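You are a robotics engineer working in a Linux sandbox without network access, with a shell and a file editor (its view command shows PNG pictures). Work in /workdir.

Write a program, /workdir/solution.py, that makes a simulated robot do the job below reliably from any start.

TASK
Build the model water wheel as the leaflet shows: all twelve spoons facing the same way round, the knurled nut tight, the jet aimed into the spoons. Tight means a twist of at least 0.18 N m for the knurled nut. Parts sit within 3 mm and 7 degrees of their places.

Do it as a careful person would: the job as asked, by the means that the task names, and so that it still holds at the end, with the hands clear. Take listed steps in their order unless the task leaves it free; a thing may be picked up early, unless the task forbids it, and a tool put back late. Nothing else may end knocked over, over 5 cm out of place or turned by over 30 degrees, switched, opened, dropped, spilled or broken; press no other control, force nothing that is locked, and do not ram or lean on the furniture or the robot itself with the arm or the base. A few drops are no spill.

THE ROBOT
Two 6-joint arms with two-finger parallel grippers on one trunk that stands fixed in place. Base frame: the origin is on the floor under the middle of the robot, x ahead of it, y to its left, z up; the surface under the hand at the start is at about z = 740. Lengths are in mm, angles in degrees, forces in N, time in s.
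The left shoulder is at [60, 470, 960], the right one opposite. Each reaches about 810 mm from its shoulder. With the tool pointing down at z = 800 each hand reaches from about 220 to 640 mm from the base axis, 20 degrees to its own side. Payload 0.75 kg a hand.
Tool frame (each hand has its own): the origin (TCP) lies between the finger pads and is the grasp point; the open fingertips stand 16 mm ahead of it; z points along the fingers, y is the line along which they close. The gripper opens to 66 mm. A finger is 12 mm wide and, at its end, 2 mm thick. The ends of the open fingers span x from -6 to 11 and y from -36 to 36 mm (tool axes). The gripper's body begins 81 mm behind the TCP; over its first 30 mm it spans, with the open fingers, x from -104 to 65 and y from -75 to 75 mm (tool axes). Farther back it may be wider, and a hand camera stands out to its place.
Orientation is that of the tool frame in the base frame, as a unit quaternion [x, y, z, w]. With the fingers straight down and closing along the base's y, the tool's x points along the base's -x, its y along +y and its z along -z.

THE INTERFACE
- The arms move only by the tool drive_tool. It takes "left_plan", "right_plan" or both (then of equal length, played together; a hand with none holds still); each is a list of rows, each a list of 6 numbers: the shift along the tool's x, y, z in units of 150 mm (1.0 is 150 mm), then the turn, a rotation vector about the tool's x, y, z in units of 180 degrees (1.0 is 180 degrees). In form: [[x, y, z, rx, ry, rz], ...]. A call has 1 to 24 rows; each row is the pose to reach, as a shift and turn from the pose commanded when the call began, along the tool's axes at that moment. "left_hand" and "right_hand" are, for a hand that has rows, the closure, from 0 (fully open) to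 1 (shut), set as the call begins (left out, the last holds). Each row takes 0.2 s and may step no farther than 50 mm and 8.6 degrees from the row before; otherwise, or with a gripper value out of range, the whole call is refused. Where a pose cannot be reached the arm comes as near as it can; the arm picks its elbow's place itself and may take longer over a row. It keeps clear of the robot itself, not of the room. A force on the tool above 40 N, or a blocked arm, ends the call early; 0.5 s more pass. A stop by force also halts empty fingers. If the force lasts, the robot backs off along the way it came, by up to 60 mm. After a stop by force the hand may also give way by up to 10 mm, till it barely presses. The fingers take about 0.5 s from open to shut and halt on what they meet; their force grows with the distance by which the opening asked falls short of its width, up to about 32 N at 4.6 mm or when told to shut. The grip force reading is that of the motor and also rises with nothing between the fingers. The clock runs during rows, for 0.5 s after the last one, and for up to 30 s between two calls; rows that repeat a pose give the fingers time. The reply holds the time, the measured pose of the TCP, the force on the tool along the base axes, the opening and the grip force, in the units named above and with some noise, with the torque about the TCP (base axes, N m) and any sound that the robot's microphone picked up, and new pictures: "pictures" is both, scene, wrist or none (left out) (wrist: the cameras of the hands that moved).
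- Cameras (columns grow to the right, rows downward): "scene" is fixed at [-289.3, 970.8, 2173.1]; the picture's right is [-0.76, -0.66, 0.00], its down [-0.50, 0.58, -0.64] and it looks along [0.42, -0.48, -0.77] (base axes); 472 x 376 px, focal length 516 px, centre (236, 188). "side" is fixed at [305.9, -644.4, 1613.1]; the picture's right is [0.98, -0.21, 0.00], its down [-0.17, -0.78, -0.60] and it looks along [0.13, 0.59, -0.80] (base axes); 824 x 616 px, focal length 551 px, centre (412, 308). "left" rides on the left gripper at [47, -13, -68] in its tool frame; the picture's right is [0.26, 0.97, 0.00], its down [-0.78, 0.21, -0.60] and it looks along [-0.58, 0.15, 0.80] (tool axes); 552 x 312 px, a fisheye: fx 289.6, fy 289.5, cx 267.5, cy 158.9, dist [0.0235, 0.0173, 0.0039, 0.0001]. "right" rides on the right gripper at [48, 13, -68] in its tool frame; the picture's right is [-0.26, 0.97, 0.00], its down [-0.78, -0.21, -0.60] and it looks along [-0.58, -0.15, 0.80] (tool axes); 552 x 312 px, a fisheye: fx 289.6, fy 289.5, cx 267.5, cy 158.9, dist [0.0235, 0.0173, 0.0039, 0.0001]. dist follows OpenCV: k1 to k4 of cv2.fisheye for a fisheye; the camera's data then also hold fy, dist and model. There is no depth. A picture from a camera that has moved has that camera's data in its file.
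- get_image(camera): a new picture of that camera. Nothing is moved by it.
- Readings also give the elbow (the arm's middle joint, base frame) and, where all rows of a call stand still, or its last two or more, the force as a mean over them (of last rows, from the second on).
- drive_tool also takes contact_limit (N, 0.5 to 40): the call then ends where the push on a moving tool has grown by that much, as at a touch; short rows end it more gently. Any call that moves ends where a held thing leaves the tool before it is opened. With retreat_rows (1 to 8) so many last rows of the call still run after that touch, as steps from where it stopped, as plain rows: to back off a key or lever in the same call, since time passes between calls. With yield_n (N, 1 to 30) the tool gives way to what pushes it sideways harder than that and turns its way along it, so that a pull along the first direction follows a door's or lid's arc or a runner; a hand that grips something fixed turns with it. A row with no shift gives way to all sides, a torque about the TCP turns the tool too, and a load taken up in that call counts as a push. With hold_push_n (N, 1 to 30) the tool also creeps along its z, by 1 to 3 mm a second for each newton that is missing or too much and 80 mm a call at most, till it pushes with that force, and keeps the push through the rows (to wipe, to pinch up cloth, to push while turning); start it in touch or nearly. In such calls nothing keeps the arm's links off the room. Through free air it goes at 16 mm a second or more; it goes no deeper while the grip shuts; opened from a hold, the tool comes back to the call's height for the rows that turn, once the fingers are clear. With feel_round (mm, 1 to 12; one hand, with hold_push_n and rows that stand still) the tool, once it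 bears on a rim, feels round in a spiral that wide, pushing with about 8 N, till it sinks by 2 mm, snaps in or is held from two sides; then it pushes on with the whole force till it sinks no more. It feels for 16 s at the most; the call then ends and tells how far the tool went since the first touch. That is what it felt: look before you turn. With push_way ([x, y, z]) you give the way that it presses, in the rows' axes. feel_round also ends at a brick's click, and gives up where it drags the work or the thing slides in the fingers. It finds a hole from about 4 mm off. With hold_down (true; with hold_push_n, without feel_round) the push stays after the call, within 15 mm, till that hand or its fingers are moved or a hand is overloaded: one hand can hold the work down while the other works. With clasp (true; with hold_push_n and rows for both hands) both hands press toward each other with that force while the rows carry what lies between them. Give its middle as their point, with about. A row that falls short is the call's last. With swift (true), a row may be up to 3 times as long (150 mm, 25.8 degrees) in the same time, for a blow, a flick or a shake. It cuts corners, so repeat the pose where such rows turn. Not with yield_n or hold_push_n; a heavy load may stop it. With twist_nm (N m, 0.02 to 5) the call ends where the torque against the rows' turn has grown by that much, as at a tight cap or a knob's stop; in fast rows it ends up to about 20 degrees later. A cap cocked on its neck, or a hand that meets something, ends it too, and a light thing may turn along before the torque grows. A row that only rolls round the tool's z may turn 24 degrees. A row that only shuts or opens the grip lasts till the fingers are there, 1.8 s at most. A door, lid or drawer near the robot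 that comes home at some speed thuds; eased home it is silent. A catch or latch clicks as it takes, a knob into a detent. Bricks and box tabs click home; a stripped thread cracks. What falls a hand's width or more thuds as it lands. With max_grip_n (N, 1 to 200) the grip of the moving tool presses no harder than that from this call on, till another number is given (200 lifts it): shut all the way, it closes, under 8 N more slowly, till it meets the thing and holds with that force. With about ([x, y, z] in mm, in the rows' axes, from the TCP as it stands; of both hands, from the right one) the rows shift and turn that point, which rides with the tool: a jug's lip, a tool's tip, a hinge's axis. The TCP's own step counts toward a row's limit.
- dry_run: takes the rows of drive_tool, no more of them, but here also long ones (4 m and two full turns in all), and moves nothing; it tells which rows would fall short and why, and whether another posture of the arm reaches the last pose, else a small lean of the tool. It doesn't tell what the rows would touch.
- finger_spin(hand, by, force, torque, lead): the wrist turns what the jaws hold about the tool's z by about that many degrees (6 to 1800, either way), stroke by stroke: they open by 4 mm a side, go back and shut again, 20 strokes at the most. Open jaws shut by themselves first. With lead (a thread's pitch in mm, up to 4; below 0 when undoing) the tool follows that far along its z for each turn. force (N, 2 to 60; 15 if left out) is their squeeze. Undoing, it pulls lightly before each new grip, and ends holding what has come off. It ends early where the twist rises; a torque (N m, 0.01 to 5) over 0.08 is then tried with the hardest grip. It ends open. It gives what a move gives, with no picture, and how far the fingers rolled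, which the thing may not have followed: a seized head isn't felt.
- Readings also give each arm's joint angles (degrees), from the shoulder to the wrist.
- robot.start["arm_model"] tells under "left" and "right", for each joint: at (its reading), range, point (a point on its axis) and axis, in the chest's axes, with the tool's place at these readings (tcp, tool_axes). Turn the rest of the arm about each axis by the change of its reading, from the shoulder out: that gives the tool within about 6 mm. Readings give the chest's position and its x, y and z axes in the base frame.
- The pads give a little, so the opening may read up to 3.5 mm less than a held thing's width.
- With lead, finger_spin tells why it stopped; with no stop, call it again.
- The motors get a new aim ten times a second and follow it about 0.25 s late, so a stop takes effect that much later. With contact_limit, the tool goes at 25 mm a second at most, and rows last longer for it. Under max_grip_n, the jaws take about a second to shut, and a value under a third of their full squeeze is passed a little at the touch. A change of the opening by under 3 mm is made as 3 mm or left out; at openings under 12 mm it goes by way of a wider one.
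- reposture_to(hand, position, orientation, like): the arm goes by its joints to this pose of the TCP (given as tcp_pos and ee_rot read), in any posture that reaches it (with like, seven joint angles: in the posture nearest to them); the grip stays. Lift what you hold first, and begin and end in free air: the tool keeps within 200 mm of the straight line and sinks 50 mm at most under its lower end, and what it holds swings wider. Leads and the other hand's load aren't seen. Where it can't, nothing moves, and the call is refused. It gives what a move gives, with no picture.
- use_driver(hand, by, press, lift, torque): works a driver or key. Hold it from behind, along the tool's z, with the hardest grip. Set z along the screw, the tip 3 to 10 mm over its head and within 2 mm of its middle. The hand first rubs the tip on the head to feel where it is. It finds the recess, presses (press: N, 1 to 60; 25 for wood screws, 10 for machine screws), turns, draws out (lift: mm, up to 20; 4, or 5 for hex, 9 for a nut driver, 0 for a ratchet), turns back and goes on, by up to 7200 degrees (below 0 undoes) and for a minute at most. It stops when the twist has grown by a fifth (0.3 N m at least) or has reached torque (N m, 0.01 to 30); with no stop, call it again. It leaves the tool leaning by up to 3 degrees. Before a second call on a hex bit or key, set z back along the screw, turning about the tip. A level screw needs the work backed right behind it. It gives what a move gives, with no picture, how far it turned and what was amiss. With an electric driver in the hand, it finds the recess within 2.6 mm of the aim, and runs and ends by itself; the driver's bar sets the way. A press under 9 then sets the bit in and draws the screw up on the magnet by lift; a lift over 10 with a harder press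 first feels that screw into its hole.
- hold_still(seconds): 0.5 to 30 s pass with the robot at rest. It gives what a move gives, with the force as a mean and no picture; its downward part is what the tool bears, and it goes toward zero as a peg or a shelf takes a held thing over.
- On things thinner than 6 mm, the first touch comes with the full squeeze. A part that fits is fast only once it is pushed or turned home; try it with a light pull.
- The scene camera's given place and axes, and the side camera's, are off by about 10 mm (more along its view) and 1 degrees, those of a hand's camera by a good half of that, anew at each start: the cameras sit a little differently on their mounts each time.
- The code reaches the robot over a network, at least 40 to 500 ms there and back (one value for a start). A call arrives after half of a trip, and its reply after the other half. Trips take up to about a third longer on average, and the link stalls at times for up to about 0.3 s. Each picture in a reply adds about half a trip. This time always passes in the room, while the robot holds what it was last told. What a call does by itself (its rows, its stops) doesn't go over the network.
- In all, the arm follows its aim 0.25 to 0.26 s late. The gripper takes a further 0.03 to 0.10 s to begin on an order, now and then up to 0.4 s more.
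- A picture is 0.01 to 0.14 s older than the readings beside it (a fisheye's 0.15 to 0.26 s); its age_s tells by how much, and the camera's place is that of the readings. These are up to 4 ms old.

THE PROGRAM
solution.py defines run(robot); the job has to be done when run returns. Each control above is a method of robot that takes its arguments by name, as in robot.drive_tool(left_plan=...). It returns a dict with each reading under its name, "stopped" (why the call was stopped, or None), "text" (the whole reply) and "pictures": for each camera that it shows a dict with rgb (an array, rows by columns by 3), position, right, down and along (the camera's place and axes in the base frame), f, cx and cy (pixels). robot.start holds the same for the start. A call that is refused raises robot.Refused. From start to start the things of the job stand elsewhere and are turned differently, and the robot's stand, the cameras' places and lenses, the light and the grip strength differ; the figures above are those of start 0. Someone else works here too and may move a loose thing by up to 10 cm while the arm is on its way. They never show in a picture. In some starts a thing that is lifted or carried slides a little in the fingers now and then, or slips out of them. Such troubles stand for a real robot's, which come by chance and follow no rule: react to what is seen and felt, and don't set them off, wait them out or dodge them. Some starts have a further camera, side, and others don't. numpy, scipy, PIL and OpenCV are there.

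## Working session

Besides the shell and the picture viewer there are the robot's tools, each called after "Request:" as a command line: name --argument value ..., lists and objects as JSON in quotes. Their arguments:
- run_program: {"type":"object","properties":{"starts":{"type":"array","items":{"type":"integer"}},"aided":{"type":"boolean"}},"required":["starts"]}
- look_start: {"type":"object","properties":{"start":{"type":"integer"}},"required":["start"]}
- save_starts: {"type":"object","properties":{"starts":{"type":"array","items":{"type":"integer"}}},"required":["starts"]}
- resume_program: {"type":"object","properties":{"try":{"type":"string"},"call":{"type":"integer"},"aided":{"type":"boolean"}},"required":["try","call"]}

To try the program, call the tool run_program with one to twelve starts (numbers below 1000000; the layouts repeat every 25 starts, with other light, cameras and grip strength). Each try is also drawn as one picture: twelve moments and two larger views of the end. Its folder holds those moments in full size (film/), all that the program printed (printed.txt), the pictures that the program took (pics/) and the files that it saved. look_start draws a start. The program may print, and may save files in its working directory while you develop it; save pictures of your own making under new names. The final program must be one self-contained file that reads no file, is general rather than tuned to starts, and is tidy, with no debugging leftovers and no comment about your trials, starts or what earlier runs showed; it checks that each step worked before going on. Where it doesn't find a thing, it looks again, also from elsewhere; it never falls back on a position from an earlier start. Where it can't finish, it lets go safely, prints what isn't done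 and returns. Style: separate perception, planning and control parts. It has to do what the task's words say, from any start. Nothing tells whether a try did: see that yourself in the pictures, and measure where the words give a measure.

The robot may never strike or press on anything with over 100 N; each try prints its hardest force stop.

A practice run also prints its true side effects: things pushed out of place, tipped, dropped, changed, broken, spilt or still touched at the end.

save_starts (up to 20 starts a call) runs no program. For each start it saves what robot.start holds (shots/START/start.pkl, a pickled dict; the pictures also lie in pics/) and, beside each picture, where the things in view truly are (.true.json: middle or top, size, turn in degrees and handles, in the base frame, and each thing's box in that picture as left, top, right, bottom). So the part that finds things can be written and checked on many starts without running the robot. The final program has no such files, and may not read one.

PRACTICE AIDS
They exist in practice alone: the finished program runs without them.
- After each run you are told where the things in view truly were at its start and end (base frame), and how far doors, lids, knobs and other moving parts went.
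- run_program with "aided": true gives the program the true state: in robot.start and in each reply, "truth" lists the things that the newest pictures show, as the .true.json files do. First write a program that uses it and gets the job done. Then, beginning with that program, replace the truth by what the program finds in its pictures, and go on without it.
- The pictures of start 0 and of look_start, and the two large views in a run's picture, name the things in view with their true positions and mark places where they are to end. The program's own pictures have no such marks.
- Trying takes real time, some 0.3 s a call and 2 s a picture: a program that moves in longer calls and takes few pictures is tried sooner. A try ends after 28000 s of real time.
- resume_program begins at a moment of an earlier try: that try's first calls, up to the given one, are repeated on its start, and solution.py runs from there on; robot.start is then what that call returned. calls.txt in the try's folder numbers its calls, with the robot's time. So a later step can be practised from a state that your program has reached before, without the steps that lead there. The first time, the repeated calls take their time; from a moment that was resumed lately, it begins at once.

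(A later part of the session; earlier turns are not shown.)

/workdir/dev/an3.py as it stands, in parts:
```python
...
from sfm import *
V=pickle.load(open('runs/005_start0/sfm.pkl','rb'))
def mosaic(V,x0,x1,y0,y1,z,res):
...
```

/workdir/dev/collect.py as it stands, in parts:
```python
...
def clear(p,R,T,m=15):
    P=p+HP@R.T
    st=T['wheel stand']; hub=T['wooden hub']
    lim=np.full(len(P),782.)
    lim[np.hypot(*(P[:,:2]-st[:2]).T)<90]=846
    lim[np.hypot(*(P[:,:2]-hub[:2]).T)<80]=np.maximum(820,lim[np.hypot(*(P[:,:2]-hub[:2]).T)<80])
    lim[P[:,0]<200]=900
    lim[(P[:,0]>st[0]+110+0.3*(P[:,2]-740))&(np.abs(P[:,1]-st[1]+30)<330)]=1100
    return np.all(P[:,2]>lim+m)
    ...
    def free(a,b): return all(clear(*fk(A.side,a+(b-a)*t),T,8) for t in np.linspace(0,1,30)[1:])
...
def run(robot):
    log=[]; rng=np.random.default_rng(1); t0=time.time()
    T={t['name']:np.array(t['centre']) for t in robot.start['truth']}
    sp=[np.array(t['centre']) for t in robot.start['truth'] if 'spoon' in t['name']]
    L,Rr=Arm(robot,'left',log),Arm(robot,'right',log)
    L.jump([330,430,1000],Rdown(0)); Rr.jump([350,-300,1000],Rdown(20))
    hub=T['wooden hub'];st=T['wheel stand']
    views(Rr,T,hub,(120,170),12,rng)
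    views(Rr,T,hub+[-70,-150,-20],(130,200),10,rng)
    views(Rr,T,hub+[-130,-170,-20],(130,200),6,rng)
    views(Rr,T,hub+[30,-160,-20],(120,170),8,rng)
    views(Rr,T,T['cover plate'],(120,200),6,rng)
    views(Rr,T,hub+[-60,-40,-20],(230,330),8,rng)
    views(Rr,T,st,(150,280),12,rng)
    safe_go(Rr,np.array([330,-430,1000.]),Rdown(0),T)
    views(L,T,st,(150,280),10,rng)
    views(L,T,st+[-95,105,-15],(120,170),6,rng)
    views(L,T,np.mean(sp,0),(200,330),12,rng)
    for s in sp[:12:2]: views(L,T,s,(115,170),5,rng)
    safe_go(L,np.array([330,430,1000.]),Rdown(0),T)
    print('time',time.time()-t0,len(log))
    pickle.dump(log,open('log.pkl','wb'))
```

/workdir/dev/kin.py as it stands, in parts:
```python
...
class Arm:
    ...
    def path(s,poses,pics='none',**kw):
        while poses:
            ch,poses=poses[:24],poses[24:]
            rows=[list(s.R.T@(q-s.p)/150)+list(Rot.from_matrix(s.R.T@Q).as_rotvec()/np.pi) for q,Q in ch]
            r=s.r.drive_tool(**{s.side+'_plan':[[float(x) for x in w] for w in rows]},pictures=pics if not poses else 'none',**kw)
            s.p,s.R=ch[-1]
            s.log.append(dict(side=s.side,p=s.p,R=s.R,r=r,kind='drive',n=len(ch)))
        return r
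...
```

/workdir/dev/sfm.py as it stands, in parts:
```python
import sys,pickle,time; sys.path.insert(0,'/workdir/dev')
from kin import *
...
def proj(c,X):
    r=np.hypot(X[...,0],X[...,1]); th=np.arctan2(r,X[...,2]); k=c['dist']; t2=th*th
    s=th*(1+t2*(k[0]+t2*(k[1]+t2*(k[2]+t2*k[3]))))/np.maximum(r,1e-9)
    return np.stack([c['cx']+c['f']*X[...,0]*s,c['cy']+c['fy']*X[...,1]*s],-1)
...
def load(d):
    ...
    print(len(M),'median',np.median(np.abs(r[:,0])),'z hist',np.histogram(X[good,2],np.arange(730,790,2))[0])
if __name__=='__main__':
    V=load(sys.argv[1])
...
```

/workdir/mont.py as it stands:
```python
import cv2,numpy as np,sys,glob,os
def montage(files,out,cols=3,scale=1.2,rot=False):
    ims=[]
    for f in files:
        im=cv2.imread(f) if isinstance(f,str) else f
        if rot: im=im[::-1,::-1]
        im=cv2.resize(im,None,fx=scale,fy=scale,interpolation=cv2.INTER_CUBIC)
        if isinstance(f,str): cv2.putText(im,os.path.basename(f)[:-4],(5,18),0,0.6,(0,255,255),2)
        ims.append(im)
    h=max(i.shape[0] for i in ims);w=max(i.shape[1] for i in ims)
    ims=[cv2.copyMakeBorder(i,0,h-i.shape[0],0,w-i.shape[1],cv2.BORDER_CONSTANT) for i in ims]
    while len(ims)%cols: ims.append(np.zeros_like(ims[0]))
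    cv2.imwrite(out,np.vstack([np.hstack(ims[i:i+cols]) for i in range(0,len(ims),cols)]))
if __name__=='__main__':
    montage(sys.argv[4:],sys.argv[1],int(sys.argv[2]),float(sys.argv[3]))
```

View /workdir/v/a.png

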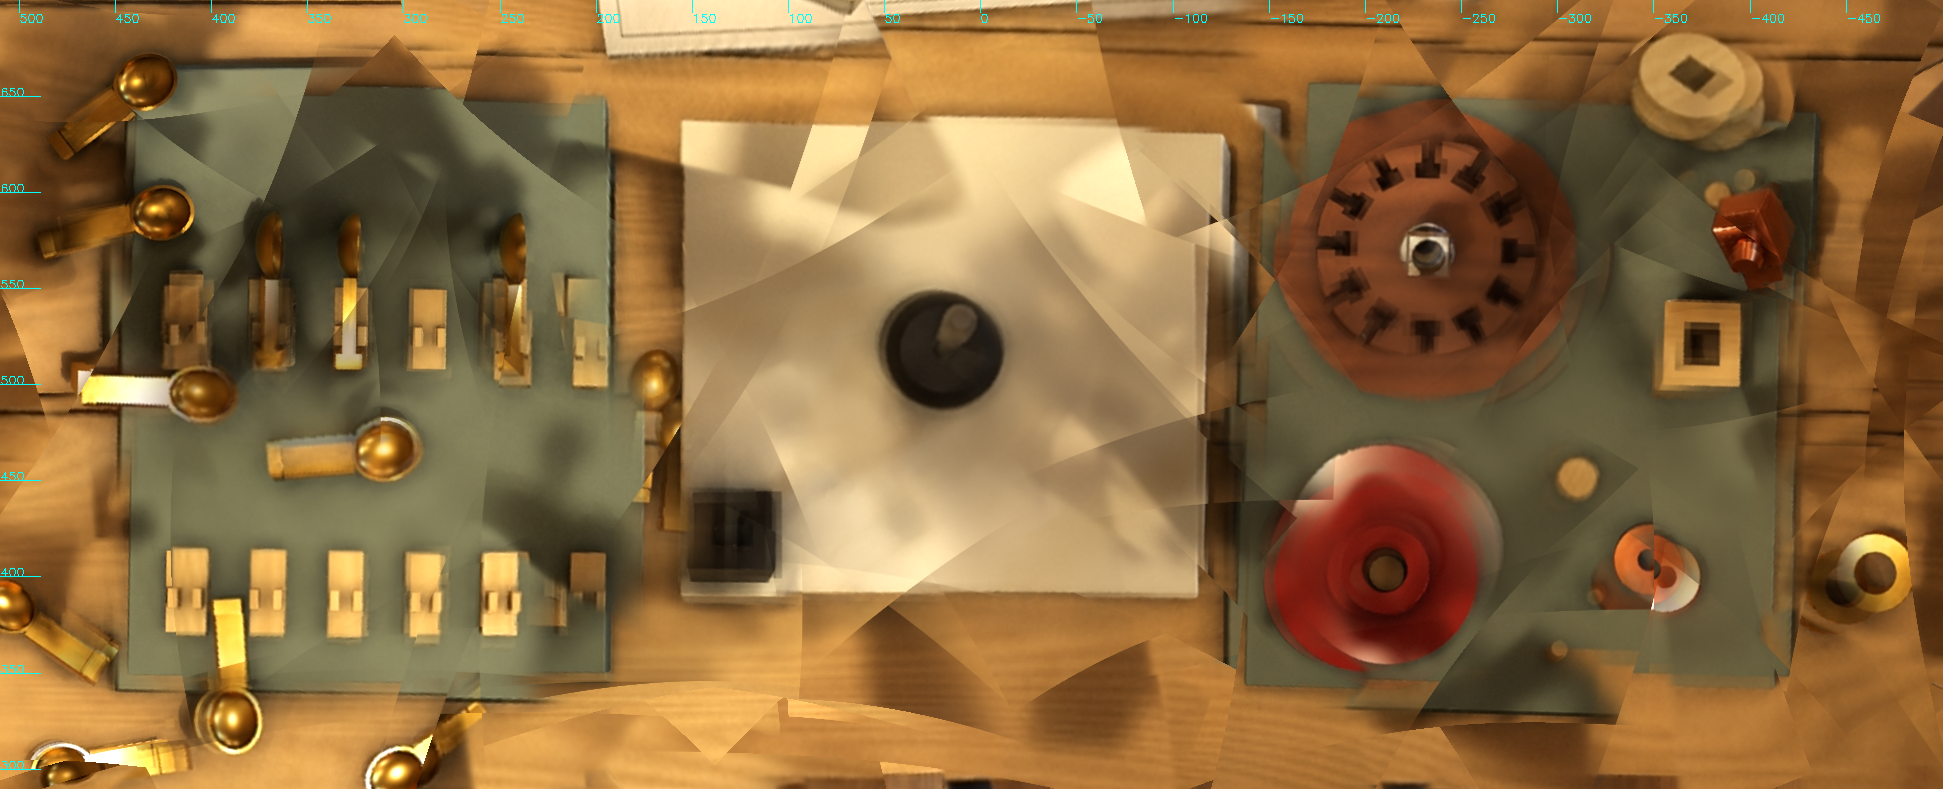

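```bash
cd /workdir; mkdir -p src; cat > src/10_base.py <<'E'
"""Builds the model water wheel with two arms.

Lengths are in mm and angles in degrees. A pose is a 4 x 4 matrix. The file has these parts: geometry, the models
of the kit and of the robot, perception, planning, control, and the steps of the job.
"""
import itertools
from collections import namedtuple
from functools import cached_property

import cv2
import numpy as np
from scipy import ndimage
from scipy.spatial import ConvexHull, cKDTree
from scipy.spatial.transform import Rotation

cv2.setNumThreads(1)

# ----------------------------------------------------------------------------------------------------------------
# Geometry
# ----------------------------------------------------------------------------------------------------------------

UP = np.array([0.0, 0.0, 1.0])


def shift(x, y=None, z=None):
    pose = np.eye(4)
    pose[:3, 3] = x if y is None else (x, y, z)
    return pose


def about_axis(axis, angle):
    c, s = np.cos(np.radians(angle)), np.sin(np.radians(angle))
    i, j = (axis + 1) % 3, (axis + 2) % 3
    pose = np.eye(4)
    pose[i, i], pose[i, j], pose[j, i], pose[j, j] = c, -s, s, c
    return pose


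def rx(angle):
    return about_axis(0, angle)


def ry(angle):
    return about_axis(1, angle)


def rz(angle):
    return about_axis(2, angle)


def inverse(pose):
    out = np.eye(4)
    out[:3, :3] = pose[:3, :3].T
    out[:3, 3] = -pose[:3, :3].T @ pose[:3, 3]
    return out


def apply(pose, points):
    return np.asarray(points) @ pose[:3, :3].T + pose[:3, 3]


def unit(vectors):
    vectors = np.asarray(vectors)
    return vectors / (np.sqrt((vectors * vectors).sum(-1, keepdims=True)) + 1e-12)


def cross(a, b):
    return a[..., [1, 2, 0]] * b[..., [2, 0, 1]] - a[..., [2, 0, 1]] * b[..., [1, 2, 0]]


def dot(a, b):
    return np.einsum('...i,...i->...', a, b)


def wrap(angle, period=360.0):
    return (angle + period / 2) % period - period / 2


def heading(vector):
    return np.degrees(np.arctan2(vector[1], vector[0]))


def angle_between(a, b):
    return np.degrees(np.arccos(np.clip(unit(a) @ unit(b), -1, 1)))


def nudge(step):
    """The pose of a step (shift, rotation vector in degrees)."""
    pose = shift(step[:3])
    pose[:3, :3] = cv2.Rodrigues(np.radians(np.asarray(step[3:], float)))[0]
    return pose


def step_of(pose):
    """The inverse of nudge."""
    return np.r_[pose[:3, 3], Rotation.from_matrix(pose[:3, :3]).as_rotvec(degrees=True)]


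def step_between(a, b):
    """The step from pose a to pose b, along the axes of a."""
    return step_of(inverse(a) @ b)


def adjoint(pose):
    """Carries a small step along the axes of the pose into the frame in which the pose is given."""
    rot, out = pose[:3, :3], np.zeros((6, 6))
    out[:3, :3] = out[3:, 3:] = rot
    out[:3, 3:] = np.radians(cross(pose[:3, 3], rot.T).T)
    return out


def turn_about(point, turn):
    return shift(point) @ turn @ shift(-np.asarray(point))


def turn_onto(a, b):
    """The least turn that takes direction a to direction b."""
    return nudge(np.r_[0, 0, 0, unit(cross(np.asarray(a, float), np.asarray(b, float))) * angle_between(a, b)])
E
cat > src/20_shapes.py <<'E'
class Solid:
    """A body given by a test for inner points and by points on its edges.

    An edge point has a tangent (zero on a smooth surface) and the normals on its two sides.
    """

    def __init__(self, rows, inside):
        self.points, self.tangents, self.first, self.second = (np.concatenate(part) for part in zip(*rows))
        self.inside = inside

    def placed(self, pose):
        """The solid after a move, which may also stretch it."""
        back = np.linalg.inv(pose)
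        row = (apply(pose, self.points), unit(self.tangents @ pose[:3, :3].T),
               unit(self.first @ back[:3, :3]), unit(self.second @ back[:3, :3]))
        return Solid([row], lambda points: self.inside(apply(back, points)))


def area_test(loops):
    """A test for points of the plane inside the first loop and outside the others."""
    low = loops[0].min(0) - 1
    size = np.ceil((loops[0].max(0) + 1 - low) * 4).astype(int)
    area = np.zeros(size[::-1], np.uint8)
    cv2.fillPoly(area, [np.round((loop - low) * 64).astype(np.int32) for loop in loops], 1, shift=4)

    def test(a, b):
        cols = np.clip(np.round((a - low[0]) * 4).astype(int), 0, size[0] - 1)
        rows = np.clip(np.round((b - low[1]) * 4).astype(int), 0, size[1] - 1)
        return area[rows, cols] > 0
    return test


def sides_of(loop, hole=False):
    """For each side of a plane loop: its ends, its outward normal, the normal before it, and if it starts sharp."""
    after = np.roll(loop, -1, 0)
    counter_clockwise = (loop[:, 0] * after[:, 1] - loop[:, 1] * after[:, 0]).sum() > 0
    normals = unit((after - loop)[:, ::-1] * [1, -1]) * (1 if counter_clockwise != hole else -1)
    before = np.roll(normals, 1, 0)
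    return zip(loop, after, normals, before, dot(normals, before) < 0.93)


def spaced(a, b, spacing):
    count = max(1, int(round(np.linalg.norm(np.subtract(b, a)) / spacing)))
    return np.asarray(a, float) + np.outer((np.arange(count) + 0.5) / count, np.subtract(b, a))


def edge_row(points, tangent, first, second):
    return tuple(np.broadcast_to(np.asarray(part, float), points.shape) for part in (points, tangent, first, second))


def prism(loops, low, high, spacing=2.5):
    """An outline with holes, drawn out along z."""
    loops = [np.array(loop, float) for loop in loops]
    rows = []
    for index, loop in enumerate(loops):
        for a, b, normal, before, sharp in sides_of(loop, index > 0):
            for z, cap in ((low, -UP), (high, UP)):
                rows.append(edge_row(spaced([*a, z], [*b, z], spacing), unit([*(b - a), 0]), [*normal, 0], cap))
            rows.append(edge_row(spaced([*a, low], [*a, high], spacing), UP * sharp, [*normal, 0], [*before, 0]))
    test = area_test(loops)
    return Solid(rows, lambda p: test(p[:, 0], p[:, 1]) & (p[:, 2] >= low) & (p[:, 2] <= high))


def lathe(profile, spacing=2.5):
    """A closed profile (radius, height) turned about z."""
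    profile = np.array(profile, float)
    rows = []

    def ring(vector, angles):
        return np.c_[vector[0] * np.cos(angles), vector[0] * np.sin(angles), np.full(len(angles), vector[1])]

    for a, b, normal, before, sharp in sides_of(profile):
        if a[0] > 0:
            angles = np.linspace(0, 2 * np.pi, max(8, int(round(2 * np.pi * a[0] / spacing))), endpoint=False)
            rows.append((ring(a, angles), ring([sharp, 0], angles + np.pi / 2), ring(normal, angles),
                         ring(before, angles)))
        if abs(normal[0]) > 0.3 and a[0] + b[0] > 0 and np.linalg.norm(b - a) > 1.2:
            angles = np.linspace(0, 2 * np.pi, 36, endpoint=False)
            for point in spaced(a, b, spacing):
                rows.append((ring(point, angles), np.zeros((36, 3)), ring(normal, angles - np.pi / 36),
                             ring(normal, angles + np.pi / 36)))
    test = area_test([profile])
    return Solid(rows, lambda p: test(np.hypot(p[:, 0], p[:, 1]), p[:, 2]))


def rectangle(length, width, x=0.0, y=0.0):
    return [(x + a * length / 2, y + b * width / 2) for a, b in ((-1, -1), (1, -1), (1, 1), (-1, 1))]


def circle(radius, count=24):
    angles = np.linspace(0, 2 * np.pi, count, endpoint=False)
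    return radius * np.c_[np.cos(angles), np.sin(angles)]


def block(length, width, low, high, x=0.0, y=0.0, spacing=2.5):
    return prism([rectangle(length, width, x, y)], low, high, spacing)


def tube(inner, outer, low, high, spacing=2.5):
    return lathe([(inner, low), (outer, low), (outer, high), (inner, high)], spacing)


class Shape:
    """A rigid thing made of solids: its edges, and the space that it fills."""

    def __init__(self, solids, cell=1.0):
        self.solids, self.cell = solids, cell
        self.points, self.tangents, self.first, self.second = (
            np.concatenate([getattr(solid, name) for solid in solids]).astype(np.float32)
            for name in ('points', 'tangents', 'first', 'second'))
        self.sharp = self.tangents.any(1)
        self.low, self.high = self.points.min(0) - 2 * cell, self.points.max(0) + 2 * cell
        self.centre = (self.low + self.high) / 2
        self.radius = float(np.linalg.norm(self.points - self.centre, axis=1).max())

    @cached_property
    def filled(self):
        grid = np.zeros(np.ceil((self.high - self.low) / self.cell).astype(int), bool)
        for solid in self.solids:
            first = ((solid.points.min(0) - self.low) / self.cell - 1).astype(int)
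            last = np.minimum(((solid.points.max(0) - self.low) / self.cell + 2).astype(int), grid.shape)
            part = grid[tuple(slice(a, b) for a, b in zip(first, last))]
            cells = np.indices(part.shape[1:]).reshape(2, -1).T
            for index, layer in enumerate(part):
                points = (np.c_[np.full(len(cells), index), cells] + first + 0.5) * self.cell + self.low
                layer |= solid.inside(points).reshape(layer.shape)
        return grid

    @cached_property
    def skin(self):
        """Points that cover the surface."""
        cells = np.argwhere(self.filled & ~ndimage.binary_erosion(self.filled))
        _, kept = np.unique((cells * self.cell // 3).astype(int) @ [1 << 20, 1 << 10, 1], return_index=True)
        return np.r_[(cells[kept] + 0.5) * self.cell + self.low, self.points[self.sharp]].astype(np.float32)

    def holds(self, points):
        cells = ((points - self.low) / self.cell).astype(np.int32)
        np.clip(cells, 0, np.array(self.filled.shape) - 1, out=cells)
        return self.filled[cells[..., 0], cells[..., 1], cells[..., 2]]

    def hides(self, points, eye):
        """Which points are behind the shape as seen from the eye (all in the shape's frame)."""
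        way = unit(eye - points).astype(np.float32)
        with np.errstate(divide='ignore', invalid='ignore'):
            a, b = (self.low - points) / way, (self.high - points) / way
        enter, leave = np.maximum(np.minimum(a, b).max(1), 1.2), np.maximum(a, b).min(1)
        hidden = np.zeros(len(points), bool)
        rays = np.flatnonzero(leave > enter)
        if len(rays):
            lengths = (leave - enter)[rays]
            steps = np.linspace(0, 1, int(np.clip(lengths.max() / 2, 3, 32)), dtype=np.float32) ** 1.4
            along = enter[rays, None] + lengths[:, None] * steps
            hidden[rays] = self.holds(points[rays, None] + way[rays, None] * along[..., None]).any(1)
        return hidden

    def edges(self, eye, most=None):
        """The edge points seen from the eye (in the shape's frame): their numbers, and the way across the edge."""
        sight = unit(eye.astype(np.float32) - self.points)
        first, second = dot(self.first, sight), dot(self.second, sight)
        outline = first * second < 0
        ids = np.flatnonzero(outline | (self.sharp & (first > 0) & (second > 0)))
        if most and len(ids) > 1.5 * most:
            ids = ids[np.linspace(0, len(ids) - 1, int(1.5 * most)).astype(int)]
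        sight, middle = sight[ids], self.first[ids] + self.second[ids]
        across = np.where(self.sharp[ids, None], cross(self.tangents[ids], sight),
                          middle - dot(middle, sight)[:, None] * sight)
        across *= np.where(dot(across, middle) < 0, -1, 1)[:, None]
        clear = self.first[ids] * (first[ids, None] > -0.1) + self.second[ids] * (second[ids, None] > -0.1)
        seen = (dot(across, across) > 0.05) & ~self.hides(self.points[ids] + 0.9 * self.cell * clear, eye)
        return ids[seen], unit(across[seen]), outline[ids[seen]]
E
cat > dev/crop.py <<'E'
import sys; sys.path.insert(0,'/workdir/dev'); sys.path.insert(0,'/workdir')
from sfm import *
from mont import montage
def crops(V,P,half,n=12,size=330,maxd=230,zoomgain=1.3):
    out=[]
    for i,v in sorted(enumerate(V),key=lambda v:np.linalg.norm(v[1]['p']-P)):
        X=(P-v['p'])@v['R']; uv=proj(v['c'],X); d=np.linalg.norm(X)
        if not(25<uv[0]<527 and 15<uv[1]<297) or d>maxd or not v['mask'][int(uv[1]),int(uv[0])]: continue
        z=unit(P-v['p']); x=unit(np.cross(z,[0.05,0,1])); y=np.cross(z,x)
        g=np.linspace(-half,half,size); W=P+g[None,:,None]*x+g[:,None,None]*y
        m=proj(v['c'],(W-v['p'])@v['R']).astype(np.float32)
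        im=cv2.remap(v['im'],m[...,0],m[...,1],cv2.INTER_LANCZOS4)[...,::-1]
        im=np.clip(255*(im/255.)**0.75*1.05,0,255).astype(np.uint8)
        cv2.putText(im,f'{i} az{np.degrees(np.arctan2(z[1],z[0])):.0f} el{np.degrees(np.arcsin(-z[2])):.0f}',(3,14),0,0.45,(255,255,0))
        out.append(im)
        if len(out)==n: break
    return out
def unit(v): return v/np.linalg.norm(v)
if __name__=='__main__':
    V=pickle.load(open('runs/005_start0/sfm.pkl','rb'))
    o=crops(V,np.array([578,-398,765.]),42,10,300)
    V=pickle.load(open('runs/005_start12/sfm.pkl','rb'))
    o+=crops(V,np.array([470,-445,750.]),42,5,300)
    V=pickle.load(open('runs/005_start5/sfm.pkl','rb'))
    o+=crops(V,np.array([500,-470,750.]),42,5,300)
    montage(o,'v/a.png',5,1)
E
python3 dev/crop.py
```

```text
(no output)
```

View /workdir/v/a.png

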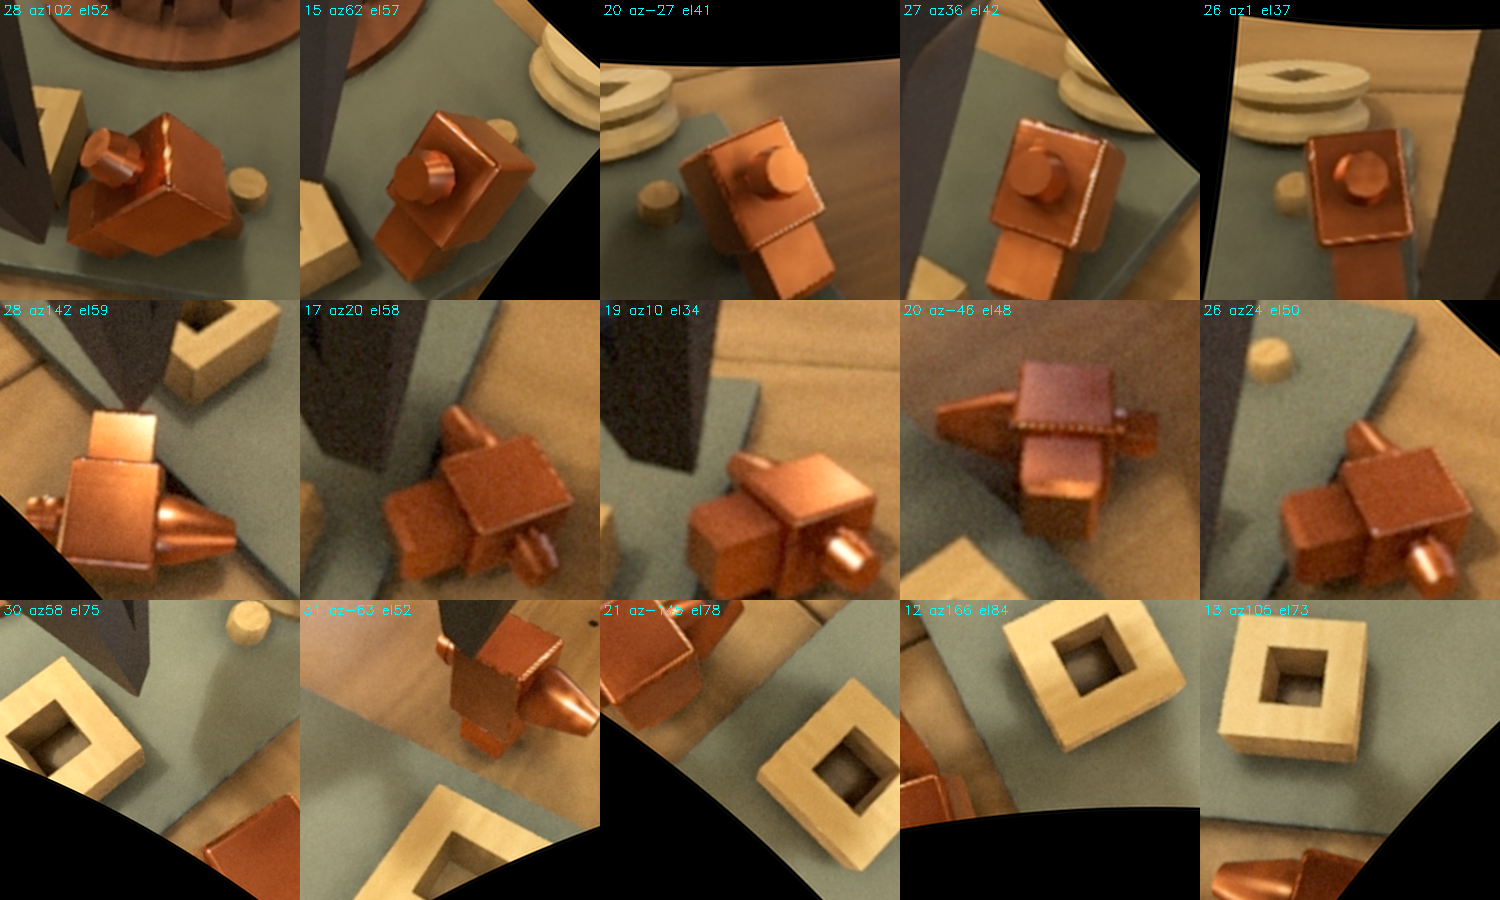

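```bash
cd /workdir; cat > src/40_view.py <<'E'
class Thing:
    """A shape at a pose. sd says how far each of its six freedoms may be off, along its own axes."""

    def __init__(self, shape, pose, sd=None):
        self.shape, self.pose, self.sd = shape, pose, sd

    @property
    def place(self):
        return self.pose[:3, 3]

    def moved(self, pose, sd=None):
        return Thing(self.shape, pose, self.sd if sd is None else sd)


class View:
    """A picture of a hand's camera, with the camera's pose."""

    def __init__(self, picture, pose):
        self.rgb = np.ascontiguousarray(picture['rgb'][..., :3])
        self.focal = np.array([picture['f'], picture['fy']])
        self.middle = np.array([picture['cx'], picture['cy']])
        self.lens = np.array(picture['dist'])
        self.pose, self.sd = pose, None
        self.free = np.ones(self.rgb.shape[:2], np.uint8)
        self.tensors = {}

    @property
    def place(self):
        return self.pose[:3, 3]

    def bend(self, angle):
        square, k = angle * angle, self.lens
        return 1 + square * (k[0] + square * (k[1] + square * (k[2] + square * k[3])))

    def pixels(self, points):
        local = (points - self.place) @ self.pose[:3, :3]
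        radius = np.hypot(local[..., 0], local[..., 1]) + 1e-9
        angle = np.arctan2(radius, local[..., 2])
        return self.middle + self.focal * local[..., :2] * (angle * self.bend(angle) / radius)[..., None]

    def rays(self, pixels):
        flat = (np.asarray(pixels, float) - self.middle) / self.focal
        bent = angle = np.hypot(flat[..., 0], flat[..., 1]) + 1e-12
        for _ in range(6):
            angle = bent / self.bend(angle)
        local = np.concatenate([flat * (np.sin(angle) / bent)[..., None], np.cos(angle)[..., None]], -1)
        return local @ self.pose[:3, :3].T

    def on_level(self, pixels, z):
        rays = self.rays(pixels)
        return self.place + rays * ((z - self.place[2]) / np.minimum(rays[..., 2], -1e-3))[..., None]

    def shows(self, pixels):
        return sample(self.free, pixels, cv2.INTER_NEAREST) > 0

    def colours(self):
        """Brightness and two colour differences, all as logarithms."""
        mix = np.array([[0.35, 0.45, 0.2], [1.6, -1.6, 0], [0, 0.8, -0.8]], np.float32)
        return cv2.transform(np.log(self.rgb.astype(np.float32) + 18), mix)

    def tensor(self, blur):
        """How sharply the picture changes, and in which way (as a doubled angle)."""
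        if blur not in self.tensors:
            smooth = cv2.GaussianBlur(self.colours(), (0, 0), blur)
            gx, gy = (cv2.Sobel(smooth, -1, a, 1 - a, scale=np.hypot(blur, 1) / 8) for a in (1, 0))
            total = np.ones((1, 3), np.float32)
            self.tensors[blur] = cv2.merge([cv2.transform(gx * gx - gy * gy, total), cv2.transform(2 * gx * gy, total)])
        return self.tensors[blur]


def sample(image, pixels, how=cv2.INTER_LINEAR):
    """The image's values at any array of pixels; zero outside."""
    flat = pixels.reshape(-1, 2).astype(np.float32)
    padded = np.zeros((len(flat) // 512 + 1, 512, 2), np.float32)
    padded.reshape(-1, 2)[:len(flat)] = flat
    values = cv2.remap(image, padded, None, how).reshape((-1,) + image.shape[2:])
    return values[:len(flat)].reshape(pixels.shape[:-1] + image.shape[2:])


Trace = namedtuple('Trace', 'ids points across outline pixels steps')
Match = namedtuple('Match', 'trace slopes offsets weights')


def trace_edges(view, thing, others=(), most=None):
    """Where the edges of a thing should show in a view. A step is one pixel across the edge."""
    ids, across, outline = thing.shape.edges(apply(inverse(thing.pose), view.place), most)
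    points = apply(thing.pose, thing.shape.points[ids])
    pixels = view.pixels(points)
    seen = view.shows(pixels)
    for other in others:
        if other is not thing and seen.any() and in_line(view, thing, other):
            back = inverse(other.pose)
            seen[seen] = ~other.shape.hides(apply(back, points[seen] + 1.0 * UP), apply(back, view.place))
    points, pixels, across = points[seen], pixels[seen], across[seen] @ thing.pose[:3, :3].T
    reach = np.linalg.norm(points - view.place, axis=1, keepdims=True) / view.focal[0]
    return Trace(ids[seen], points, across / reach, outline[seen], pixels, view.pixels(points + across * reach) - pixels)


def in_line(view, a, b):
    """Whether two things may overlap in a view."""
    ways = [apply(thing.pose, thing.shape.centre) - view.place for thing in (a, b)]
    sizes = [np.arcsin(min(1.0, thing.shape.radius / np.linalg.norm(way))) for thing, way in zip((a, b), ways)]
    return angle_between(*ways) < np.degrees(sum(sizes))


def edge_strength(view, pixels, steps, blur):
    way = unit(steps)
    tensor = sample(view.tensor(blur), pixels)
    along = tensor[..., 0] * (way[..., 0] ** 2 - way[..., 1] ** 2) + tensor[..., 1] * 2 * way[..., 0] * way[..., 1]
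    return np.sqrt(np.maximum(2 * along - np.hypot(tensor[..., 0], tensor[..., 1]), 0))


def match_edges(view, trace, reach, blur):
    """For each traced point, the three best edges of the picture within reach (pixels)."""
    stride = max(0.5, blur / 2)
    offsets = np.arange(-np.ceil(reach / stride) - 1, np.ceil(reach / stride) + 2) * stride
    pixels = trace.pixels[:, None] + trace.steps[:, None] * offsets[:, None]
    strength = edge_strength(view, pixels, trace.steps[:, None], blur)
    left, here, right = strength[:, :-2], strength[:, 1:-1], strength[:, 2:]
    peaks = here * ((here > left) & (here >= right) & view.shows(pixels[:, 1:-1]))
    best = np.argsort(-peaks, axis=1)[:, :3]
    left, here, right, peaks = (np.take_along_axis(a, best, 1) for a in (left, here, right, peaks))
    fine = np.clip(0.5 * (right - left) / np.maximum(2 * here - left - right, 1e-6), -0.5, 0.5)
    slopes = np.c_[trace.across, np.radians(cross(trace.points, trace.across))]
    return Match(trace, slopes, offsets[best + 1] + fine * stride, peaks ** 2 / (peaks ** 2 + FAINT ** 2))


def weigh(match, moved, spread):
    """Given how far each point has moved: where its edge most likely is, and the trust in that."""
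    likely = match.weights * np.exp(-0.5 * ((match.offsets - moved[:, None]) / spread) ** 2)
    total = likely.sum(1)
    return (likely * match.offsets).sum(1) / (total + 1e-9), total / (total + 0.25)


def align(views, things, spreads, others=(), most=500):
    """Moves those views and things that have an sd till the things' edges lie on those of the pictures.

    Each spread (pixels) is one round. Returns the matches of the last round, by view and thing.
    """
    movers = [item for item in (*views, *things) if item.sd is not None]
    slot = {id(item): slice(6 * i, 6 * i + 6) for i, item in enumerate(movers)}
    stiffness = np.concatenate([1 / np.square(item.sd) for item in movers])
    starts = [item.pose for item in movers]
    matches = {}
    for spread in spreads:
        matches, slopes = {}, {}
        for view, thing in itertools.product(views, things):
            trace = trace_edges(view, thing, others, most)
            if len(trace.ids) >= 6:
                match = matches[view, thing] = match_edges(view, trace, 2.5 * spread + 1, 0.8 if spread < 2.5 else 2.0)
                ends = [(item, sign) for item, sign in ((view, -1), (thing, 1)) if item.sd is not None]
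                slopes[view, thing] = (np.r_[tuple(slot[id(item)] for item, _ in ends)].astype(int),
                                       np.hstack([sign * match.slopes @ adjoint(item.pose) for item, sign in ends]))
        gone = np.concatenate([step_between(start, item.pose) for start, item in zip(starts, movers)])
        step = np.zeros(len(gone))
        for narrowing in (1.0, 0.85, 0.7, 0.6):
            matrix, pull = np.diag(stiffness), -stiffness * gone
            for key, (columns, slope) in slopes.items():
                goal, trust = weigh(matches[key], slope @ step[columns], spread * narrowing)
                weighted = slope.T * trust / (4 + spread ** 2)
                matrix[np.ix_(columns, columns)] += weighted @ slope
                pull[columns] += weighted @ goal
            step = np.linalg.solve(matrix, pull)
        for item in movers:
            item.pose = item.pose @ nudge(step[slot[id(item)]])
    return matches


def support(view, trace, slack=1.0):
    """For each traced point, how clearly (0 to 1) the picture has an edge there."""
    match = match_edges(view, trace, 2 * slack + 1, 0.8)
    return (match.weights * np.exp(-0.5 * (match.offsets / slack) ** 2)).max(1)


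FAINT = 0.025
E
cat > dev/dims.py <<'E'
import sys; sys.path[:0]=['/workdir/dev','/workdir']
import pickle,time,json
for f in('10_base','20_shapes','40_view'): exec(open(f'/workdir/src/{f}.py').read())
from mont import montage
np.set_printoptions(suppress=True,linewidth=200,precision=2)
def m_rack(L=300,W=260,h=10,bl=44,bw=18,bh=6,x1=30,x0=-100,pl=8,pw=4,py=6,px=-3,ph=14):
    s=[block(L,W,0,h,spacing=5)]
    for x in(x0,x1):
        for y in range(-100,101,40):
            s+=[block(bl,bw,h,h+bh,x,y,3)]+[block(pl,pw,h+bh,h+ph,x+px,y+k*py,3) for k in(-1,1)]
    return Shape(s,1.5)
def m_tray(L=300,W=260,h=10,hx=20,hy=-90,ho=40,hi=18,hh=20,ax=-40,ay=-30,ar=10,ah=6,bx=-110,by=-35,br=4.5,bh=6,cx=100,cy=-90,cr=6.5,ch=8):
    return Shape([block(L,W,0,h,spacing=5),prism([rectangle(ho,ho,hx,hy),rectangle(hi,hi,hx,hy)],h,h+hh)]+
      [tube(0,r,h,h+z).placed(shift(x,y,0)) for x,y,r,z in((ax,ay,ar,ah),(bx,by,br,bh),(cx,cy,cr,ch))],1.5)
def m_stand(L=240,W=260,h=16,r0=28,z0=22,r1=20,z1=30,ra=5,top=106,rt=3,zt=103,sx=-98,sy=108,so=36,si=17.5,sh=40):
    return Shape([block(L,W,0,h,spacing=5),lathe([(0,h),(r0,h),(r0,z0),(r1,z1),(0,z1)]),lathe([(0,z1),(ra,z1),(ra,zt),(rt,top),(0,top)]),
       prism([rectangle(so,so,sx,sy),rectangle(si,si,sx,sy)],h,sh)],1.5)
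def m_hub(R=73.5,f=4,rd=53,zd=20,nw=3.7,tw=7.5,r0=37,r1=45,rc=11,zc=32,rt=11,zt=46,sq=16,top=69,bore=5.6):
    loop=[]
    for k in range(12):
        a=np.degrees(np.arcsin(nw/rd)); rim=np.sqrt(rd*rd-nw*nw)
        pts=[(rim,-nw),(r1,-nw),(r1,-tw),(r0,-tw),(r0,tw),(r1,tw),(r1,nw),(rim,nw)]+[(rd*np.cos(t),rd*np.sin(t)) for t in np.radians(np.linspace(a,30-a,5)[1:-1])]
        loop+=list(np.array(pts)@rz(30*k)[:2,:2].T)
    return Shape([tube(bore,R,0,f,3.5),prism([loop],f,zd,3.5),tube(bore,rc,zd,zc),tube(bore,rt,zc,zt),prism([rectangle(sq,sq),circle(bore,18)],zt,top)])
def m_cover(R=50,f=4,rb=20,top=16,bore=12):
    return Shape([lathe([(bore,0),(R,0),(R,f),(rb,f),(rb,top),(bore,top)])])
def m_washer(R=18.5,h=8,bore=5.6): return Shape([tube(bore,R,-h/2,h/2,2)])
def m_nut(R=20,h=14,bore=11): return Shape([tube(bore,R,-h/2,h/2,2)])
def m_pulley(R=28,h=20,g=5,rg=22,sq=17):
    return Shape([prism([circle(R,60),rectangle(sq,sq)],k*h/2-(k>0)*g,k*h/2+(k<0)*g) for k in(-1,1)]+[prism([circle(rg,48),rectangle(sq,sq)],g-h/2,h/2-g)])
def m_nozzle(a=24,b=24,h=28,p=16,pl=18,z=14,c0=8.5,c1=4,cl=21,s=6,sl=14):
    return Shape([block(a,b,0,h,spacing=2),block(p,p,-pl,0,spacing=2),lathe([(0,0),(c0,0),(c1,cl),(0,cl)],2).placed(shift(a/2,0,z)@ry(90)),tube(0,s,0,sl,2).placed(shift(-a/2,0,z)@ry(-90))])
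def m_spoon(rl=7,rw=13,H=16,t=6,sl=44,bx=60,a=16.5,c=14,dp=8,y0=2,wall=2,ch=1.5):
    ang=np.radians(np.linspace(0,90,8))
    prof=[(np.sin(u)*c,-np.cos(u)*dp) for u in ang]+[(np.sin(u)*(c-wall),-np.cos(u)*(dp-wall)) for u in ang[::-1]]
    bowl=lathe(prof,2).placed(shift(bx,y0,0)@np.diag([a/c,1,1,1])@rx(-90))
    return Shape([block(rl,rw,-H/2,H/2,rl/2,spacing=2),block(sl-rl,t,-H/2,H/2,(sl+rl)/2,spacing=2),bowl],0.75)
import inspect,os
MODELS={k[2:]:v for k,v in list(globals().items()) if k.startswith('m_')}
DIMS={k:{n:float(p.default) for n,p in inspect.signature(f).parameters.items()} for k,f in MODELS.items()}
if os.path.exists('/workdir/dev/dims.json'):
    for k,d in json.load(open('/workdir/dev/dims.json')).items(): DIMS[k].update({n:v for n,v in d.items() if n in DIMS[k]})
def make(k): return MODELS[k](**DIMS[k])
def P4(p,R): T=shift(p);T[:3,:3]=R;return T
def loadviews(d):
    out=[]
    for v in pickle.load(open(d+'/sfm.pkl','rb')):
        w=View(v['c'],P4(v['p0'],v['R0'])); w.free=v['mask'].copy(); w.free[[0,1,-2,-1]]=0; w.free[:,[0,1,-2,-1]]=0
        w.side=v['side'];w.q=v['q'];w.read=w.pose.copy();w.tool=P4(*v['tool']);w.cmd=v['cmd'];w.sfm=P4(v['p'],v['R']); out.append(w)
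    return out
def overlay(v,things,scale=2,others=()):
    im=cv2.resize((255*(v.rgb[...,::-1]/255.)**0.8).astype(np.uint8),None,fx=scale,fy=scale,interpolation=cv2.INTER_CUBIC)
    for t in things:
        for p in trace_edges(v,t,others).pixels: cv2.circle(im,tuple(np.round(((p+0.5)*scale-0.5)*16).astype(int)),10,(255,255,0),-1,cv2.LINE_AA,4)
    return im
def closeup(v,things,P,half,size=400,others=(),draw=True):
    z=unit(P-v.place); x=unit(np.cross(z,[0.05,0,1])); y=np.cross(z,x); g=np.linspace(-half,half,size)
    m=v.pixels(P+g[None,:,None]*x+g[:,None,None]*y).astype(np.float32)
    im=(255*(cv2.remap(v.rgb,m,None,cv2.INTER_LANCZOS4)[...,::-1]/255.)**0.75).astype(np.uint8)
    for t in things if draw else ():
        d=trace_edges(v,t,others).points-v.place; d=d*(np.linalg.norm(P-v.place)/(d@z))[:,None]
        for p in (np.c_[d@x,d@y]+half)/(2*half)*(size-1): cv2.circle(im,tuple(np.round(p*16).astype(int)),12,(255,255,0),-1,cv2.LINE_AA,4)
    return im
def best_views(V,P,n):
    o=[v for v in V if 30<v.pixels(P)[0]<520 and 20<v.pixels(P)[1]<290 and v.shows(v.pixels(P)[None])[0]]
    return sorted(o,key=lambda v:np.linalg.norm(v.place-P))[:n]
E
cat > dev/an4.py <<'E'
from dims import *
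S={k:make(k) for k in('rack','tray','stand','hub','cover')}
def world(s):
    T={t['name']:t for t in json.load(open(f'/workdir/shots/{s}/pics/000_side.true.json'))['things']}
    f=lambda n,z:shift(*T[n]['centre'][:2],z)@rz(T[n]['yaw']+90)
    rack={0:shift(500,310,740),12:shift(400,310,740),5:shift(353,305,740)@rz(9)@shift(78,-20,0)}[s]
    return dict(rack=Thing(S['rack'],rack),tray=Thing(S['tray'],f('wooden hub',740)@shift(-70,-50,0)),stand=Thing(S['stand'],f('wheel stand',740)),hub=Thing(S['hub'],f('wooden hub',750)),cover=Thing(S['cover'],f('cover plate',750)))
def score(v,W):
    s=[support(v,trace_edges(v,t,W,400),1.5) for t in W if len(trace_edges(v,t,W,400).ids)]
    return np.concatenate(s).mean() if s else 0
def coarse(v,W):
    tr=[trace_edges(v,t,W,200) for t in W]; P=np.concatenate([t.points for t in tr]); st=np.concatenate([t.steps for t in tr])
    if len(P)<20: return []
    c=[]; base=v.pose
    for r in(-3,0,3):
        v.pose=base@rz(r); px=v.pixels(P); g=np.stack(np.meshgrid(*[np.arange(-45,46,3)]*2),-1).reshape(-1,2)
        s=edge_strength(v,px[None]+g[:,None],st[None],3.0)*v.shows(px[None]+g[:,None]); s=(s/(s+0.04)).mean(1).reshape(31,31)
        for i in np.flatnonzero(s==ndimage.maximum_filter(s,5)): c.append((s.flat[i],v.pose@nudge([0,0,0,np.degrees(g[i,1]/290),-np.degrees(g[i,0]/290),0])))
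    v.pose=base
    return [p for _,p in sorted(c,key=lambda x:-x[0])[:4]]
if __name__=='__main__':
  for s in map(int,sys.argv[1:]):
    V=loadviews(f'/workdir/runs/005_start{s}'); Wd=world(s); W=list(Wd.values())
    for v in V:
        res=[]
        for p in coarse(v,W)+[v.sfm]:
            v.pose=p; v.sd=np.array([10,10,10,3,3,3.]); align([v],W,[8,6,4,3,2],W,250); res.append((score(v,W),v.pose))
        v.score,v.pose=max(res,key=lambda x:x[0]); v.tensors={}
    print(np.array([v.score for v in V]))
    pickle.dump(([(v.pose,v.score) for v in V],{k:t.pose for k,t in Wd.items()}),open(f'/workdir/runs/005_start{s}/fit.pkl','wb'))
    if s==0: montage([overlay(v,W,1.2,W) for v in V[::8]],'/workdir/v/a.png',3,1)
E
export OMP_NUM_THREADS=1 OPENBLAS_NUM_THREADS=1; cd dev; time python3 an4.py 0 &  python3 an4.py 12; wait
```

```text
[0.5  0.46 0.45 0.45 0.51 0.55 0.57 0.57 0.55 0.54 0.58 0.52 0.45 0.5  0.48 0.49 0.47 0.59 0.57 0.62 0.66 0.54 0.56 0.59 0.81 0.77 0.74 0.55 0.49 0.56 0.5  0.57 0.5  0.56 0.5  0.47 0.53 0.5  0.5
 0.48 0.6  0.56 0.56 0.55 0.54 0.55 0.53 0.54 0.59 0.57 0.57 0.53 0.61 0.62 0.6  0.54 0.58 0.61 0.65 0.61 0.61 0.61 0.57 0.57 0.59 0.56 0.53 0.61 0.51 0.59 0.6  0.73 0.69 0.68 0.74 0.72 0.77 0.7
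 0.75 0.68 0.71 0.69 0.68 0.68 0.71 0.66 0.75 0.75 0.61 0.59 0.69 0.73 0.59 0.64 0.71 0.64 0.05 0.82 0.72 0.72 0.69 0.71 0.61 0.7  0.66 0.71 0.72 0.72 0.59 0.68 0.57 0.67 0.56]
[0.48 0.47 0.47 0.47 0.54 0.58 0.58 0.57 0.55 0.59 0.54 0.46 0.47 0.53 0.51 0.52 0.53 0.55 0.6  0.58 0.66 0.63 0.56 0.58 0.59 0.7  0.52 0.57 0.52 0.59 0.64 0.6  0.52 0.5  0.54 0.49 0.51 0.45 0.49
 0.48 0.51 0.55 0.54 0.54 0.53 0.55 0.56 0.49 0.56 0.67 0.65 0.63 0.65 0.55 0.63 0.54 0.65 0.52 0.6  0.63 0.63 0.56 0.5  0.51 0.52 0.61 0.5  0.6  0.54 0.43 0.51 0.64 0.66 0.6  0.61 0.72 0.7  0.67
 0.67 0.65 0.67 0.7  0.7  0.47 0.64 0.6  0.54 0.53 0.63 0.58 0.61 0.66 0.64 0.54 0.59 0.6  0.68 0.5  0.63 0.67 0.67 0.66 0.67 0.67 0.59 0.69 0.73 0.66 0.54 0.56 0.69 0.67 0.61]
real	0m32.529s
user	0m31.979s
sys	0m0.403s
```

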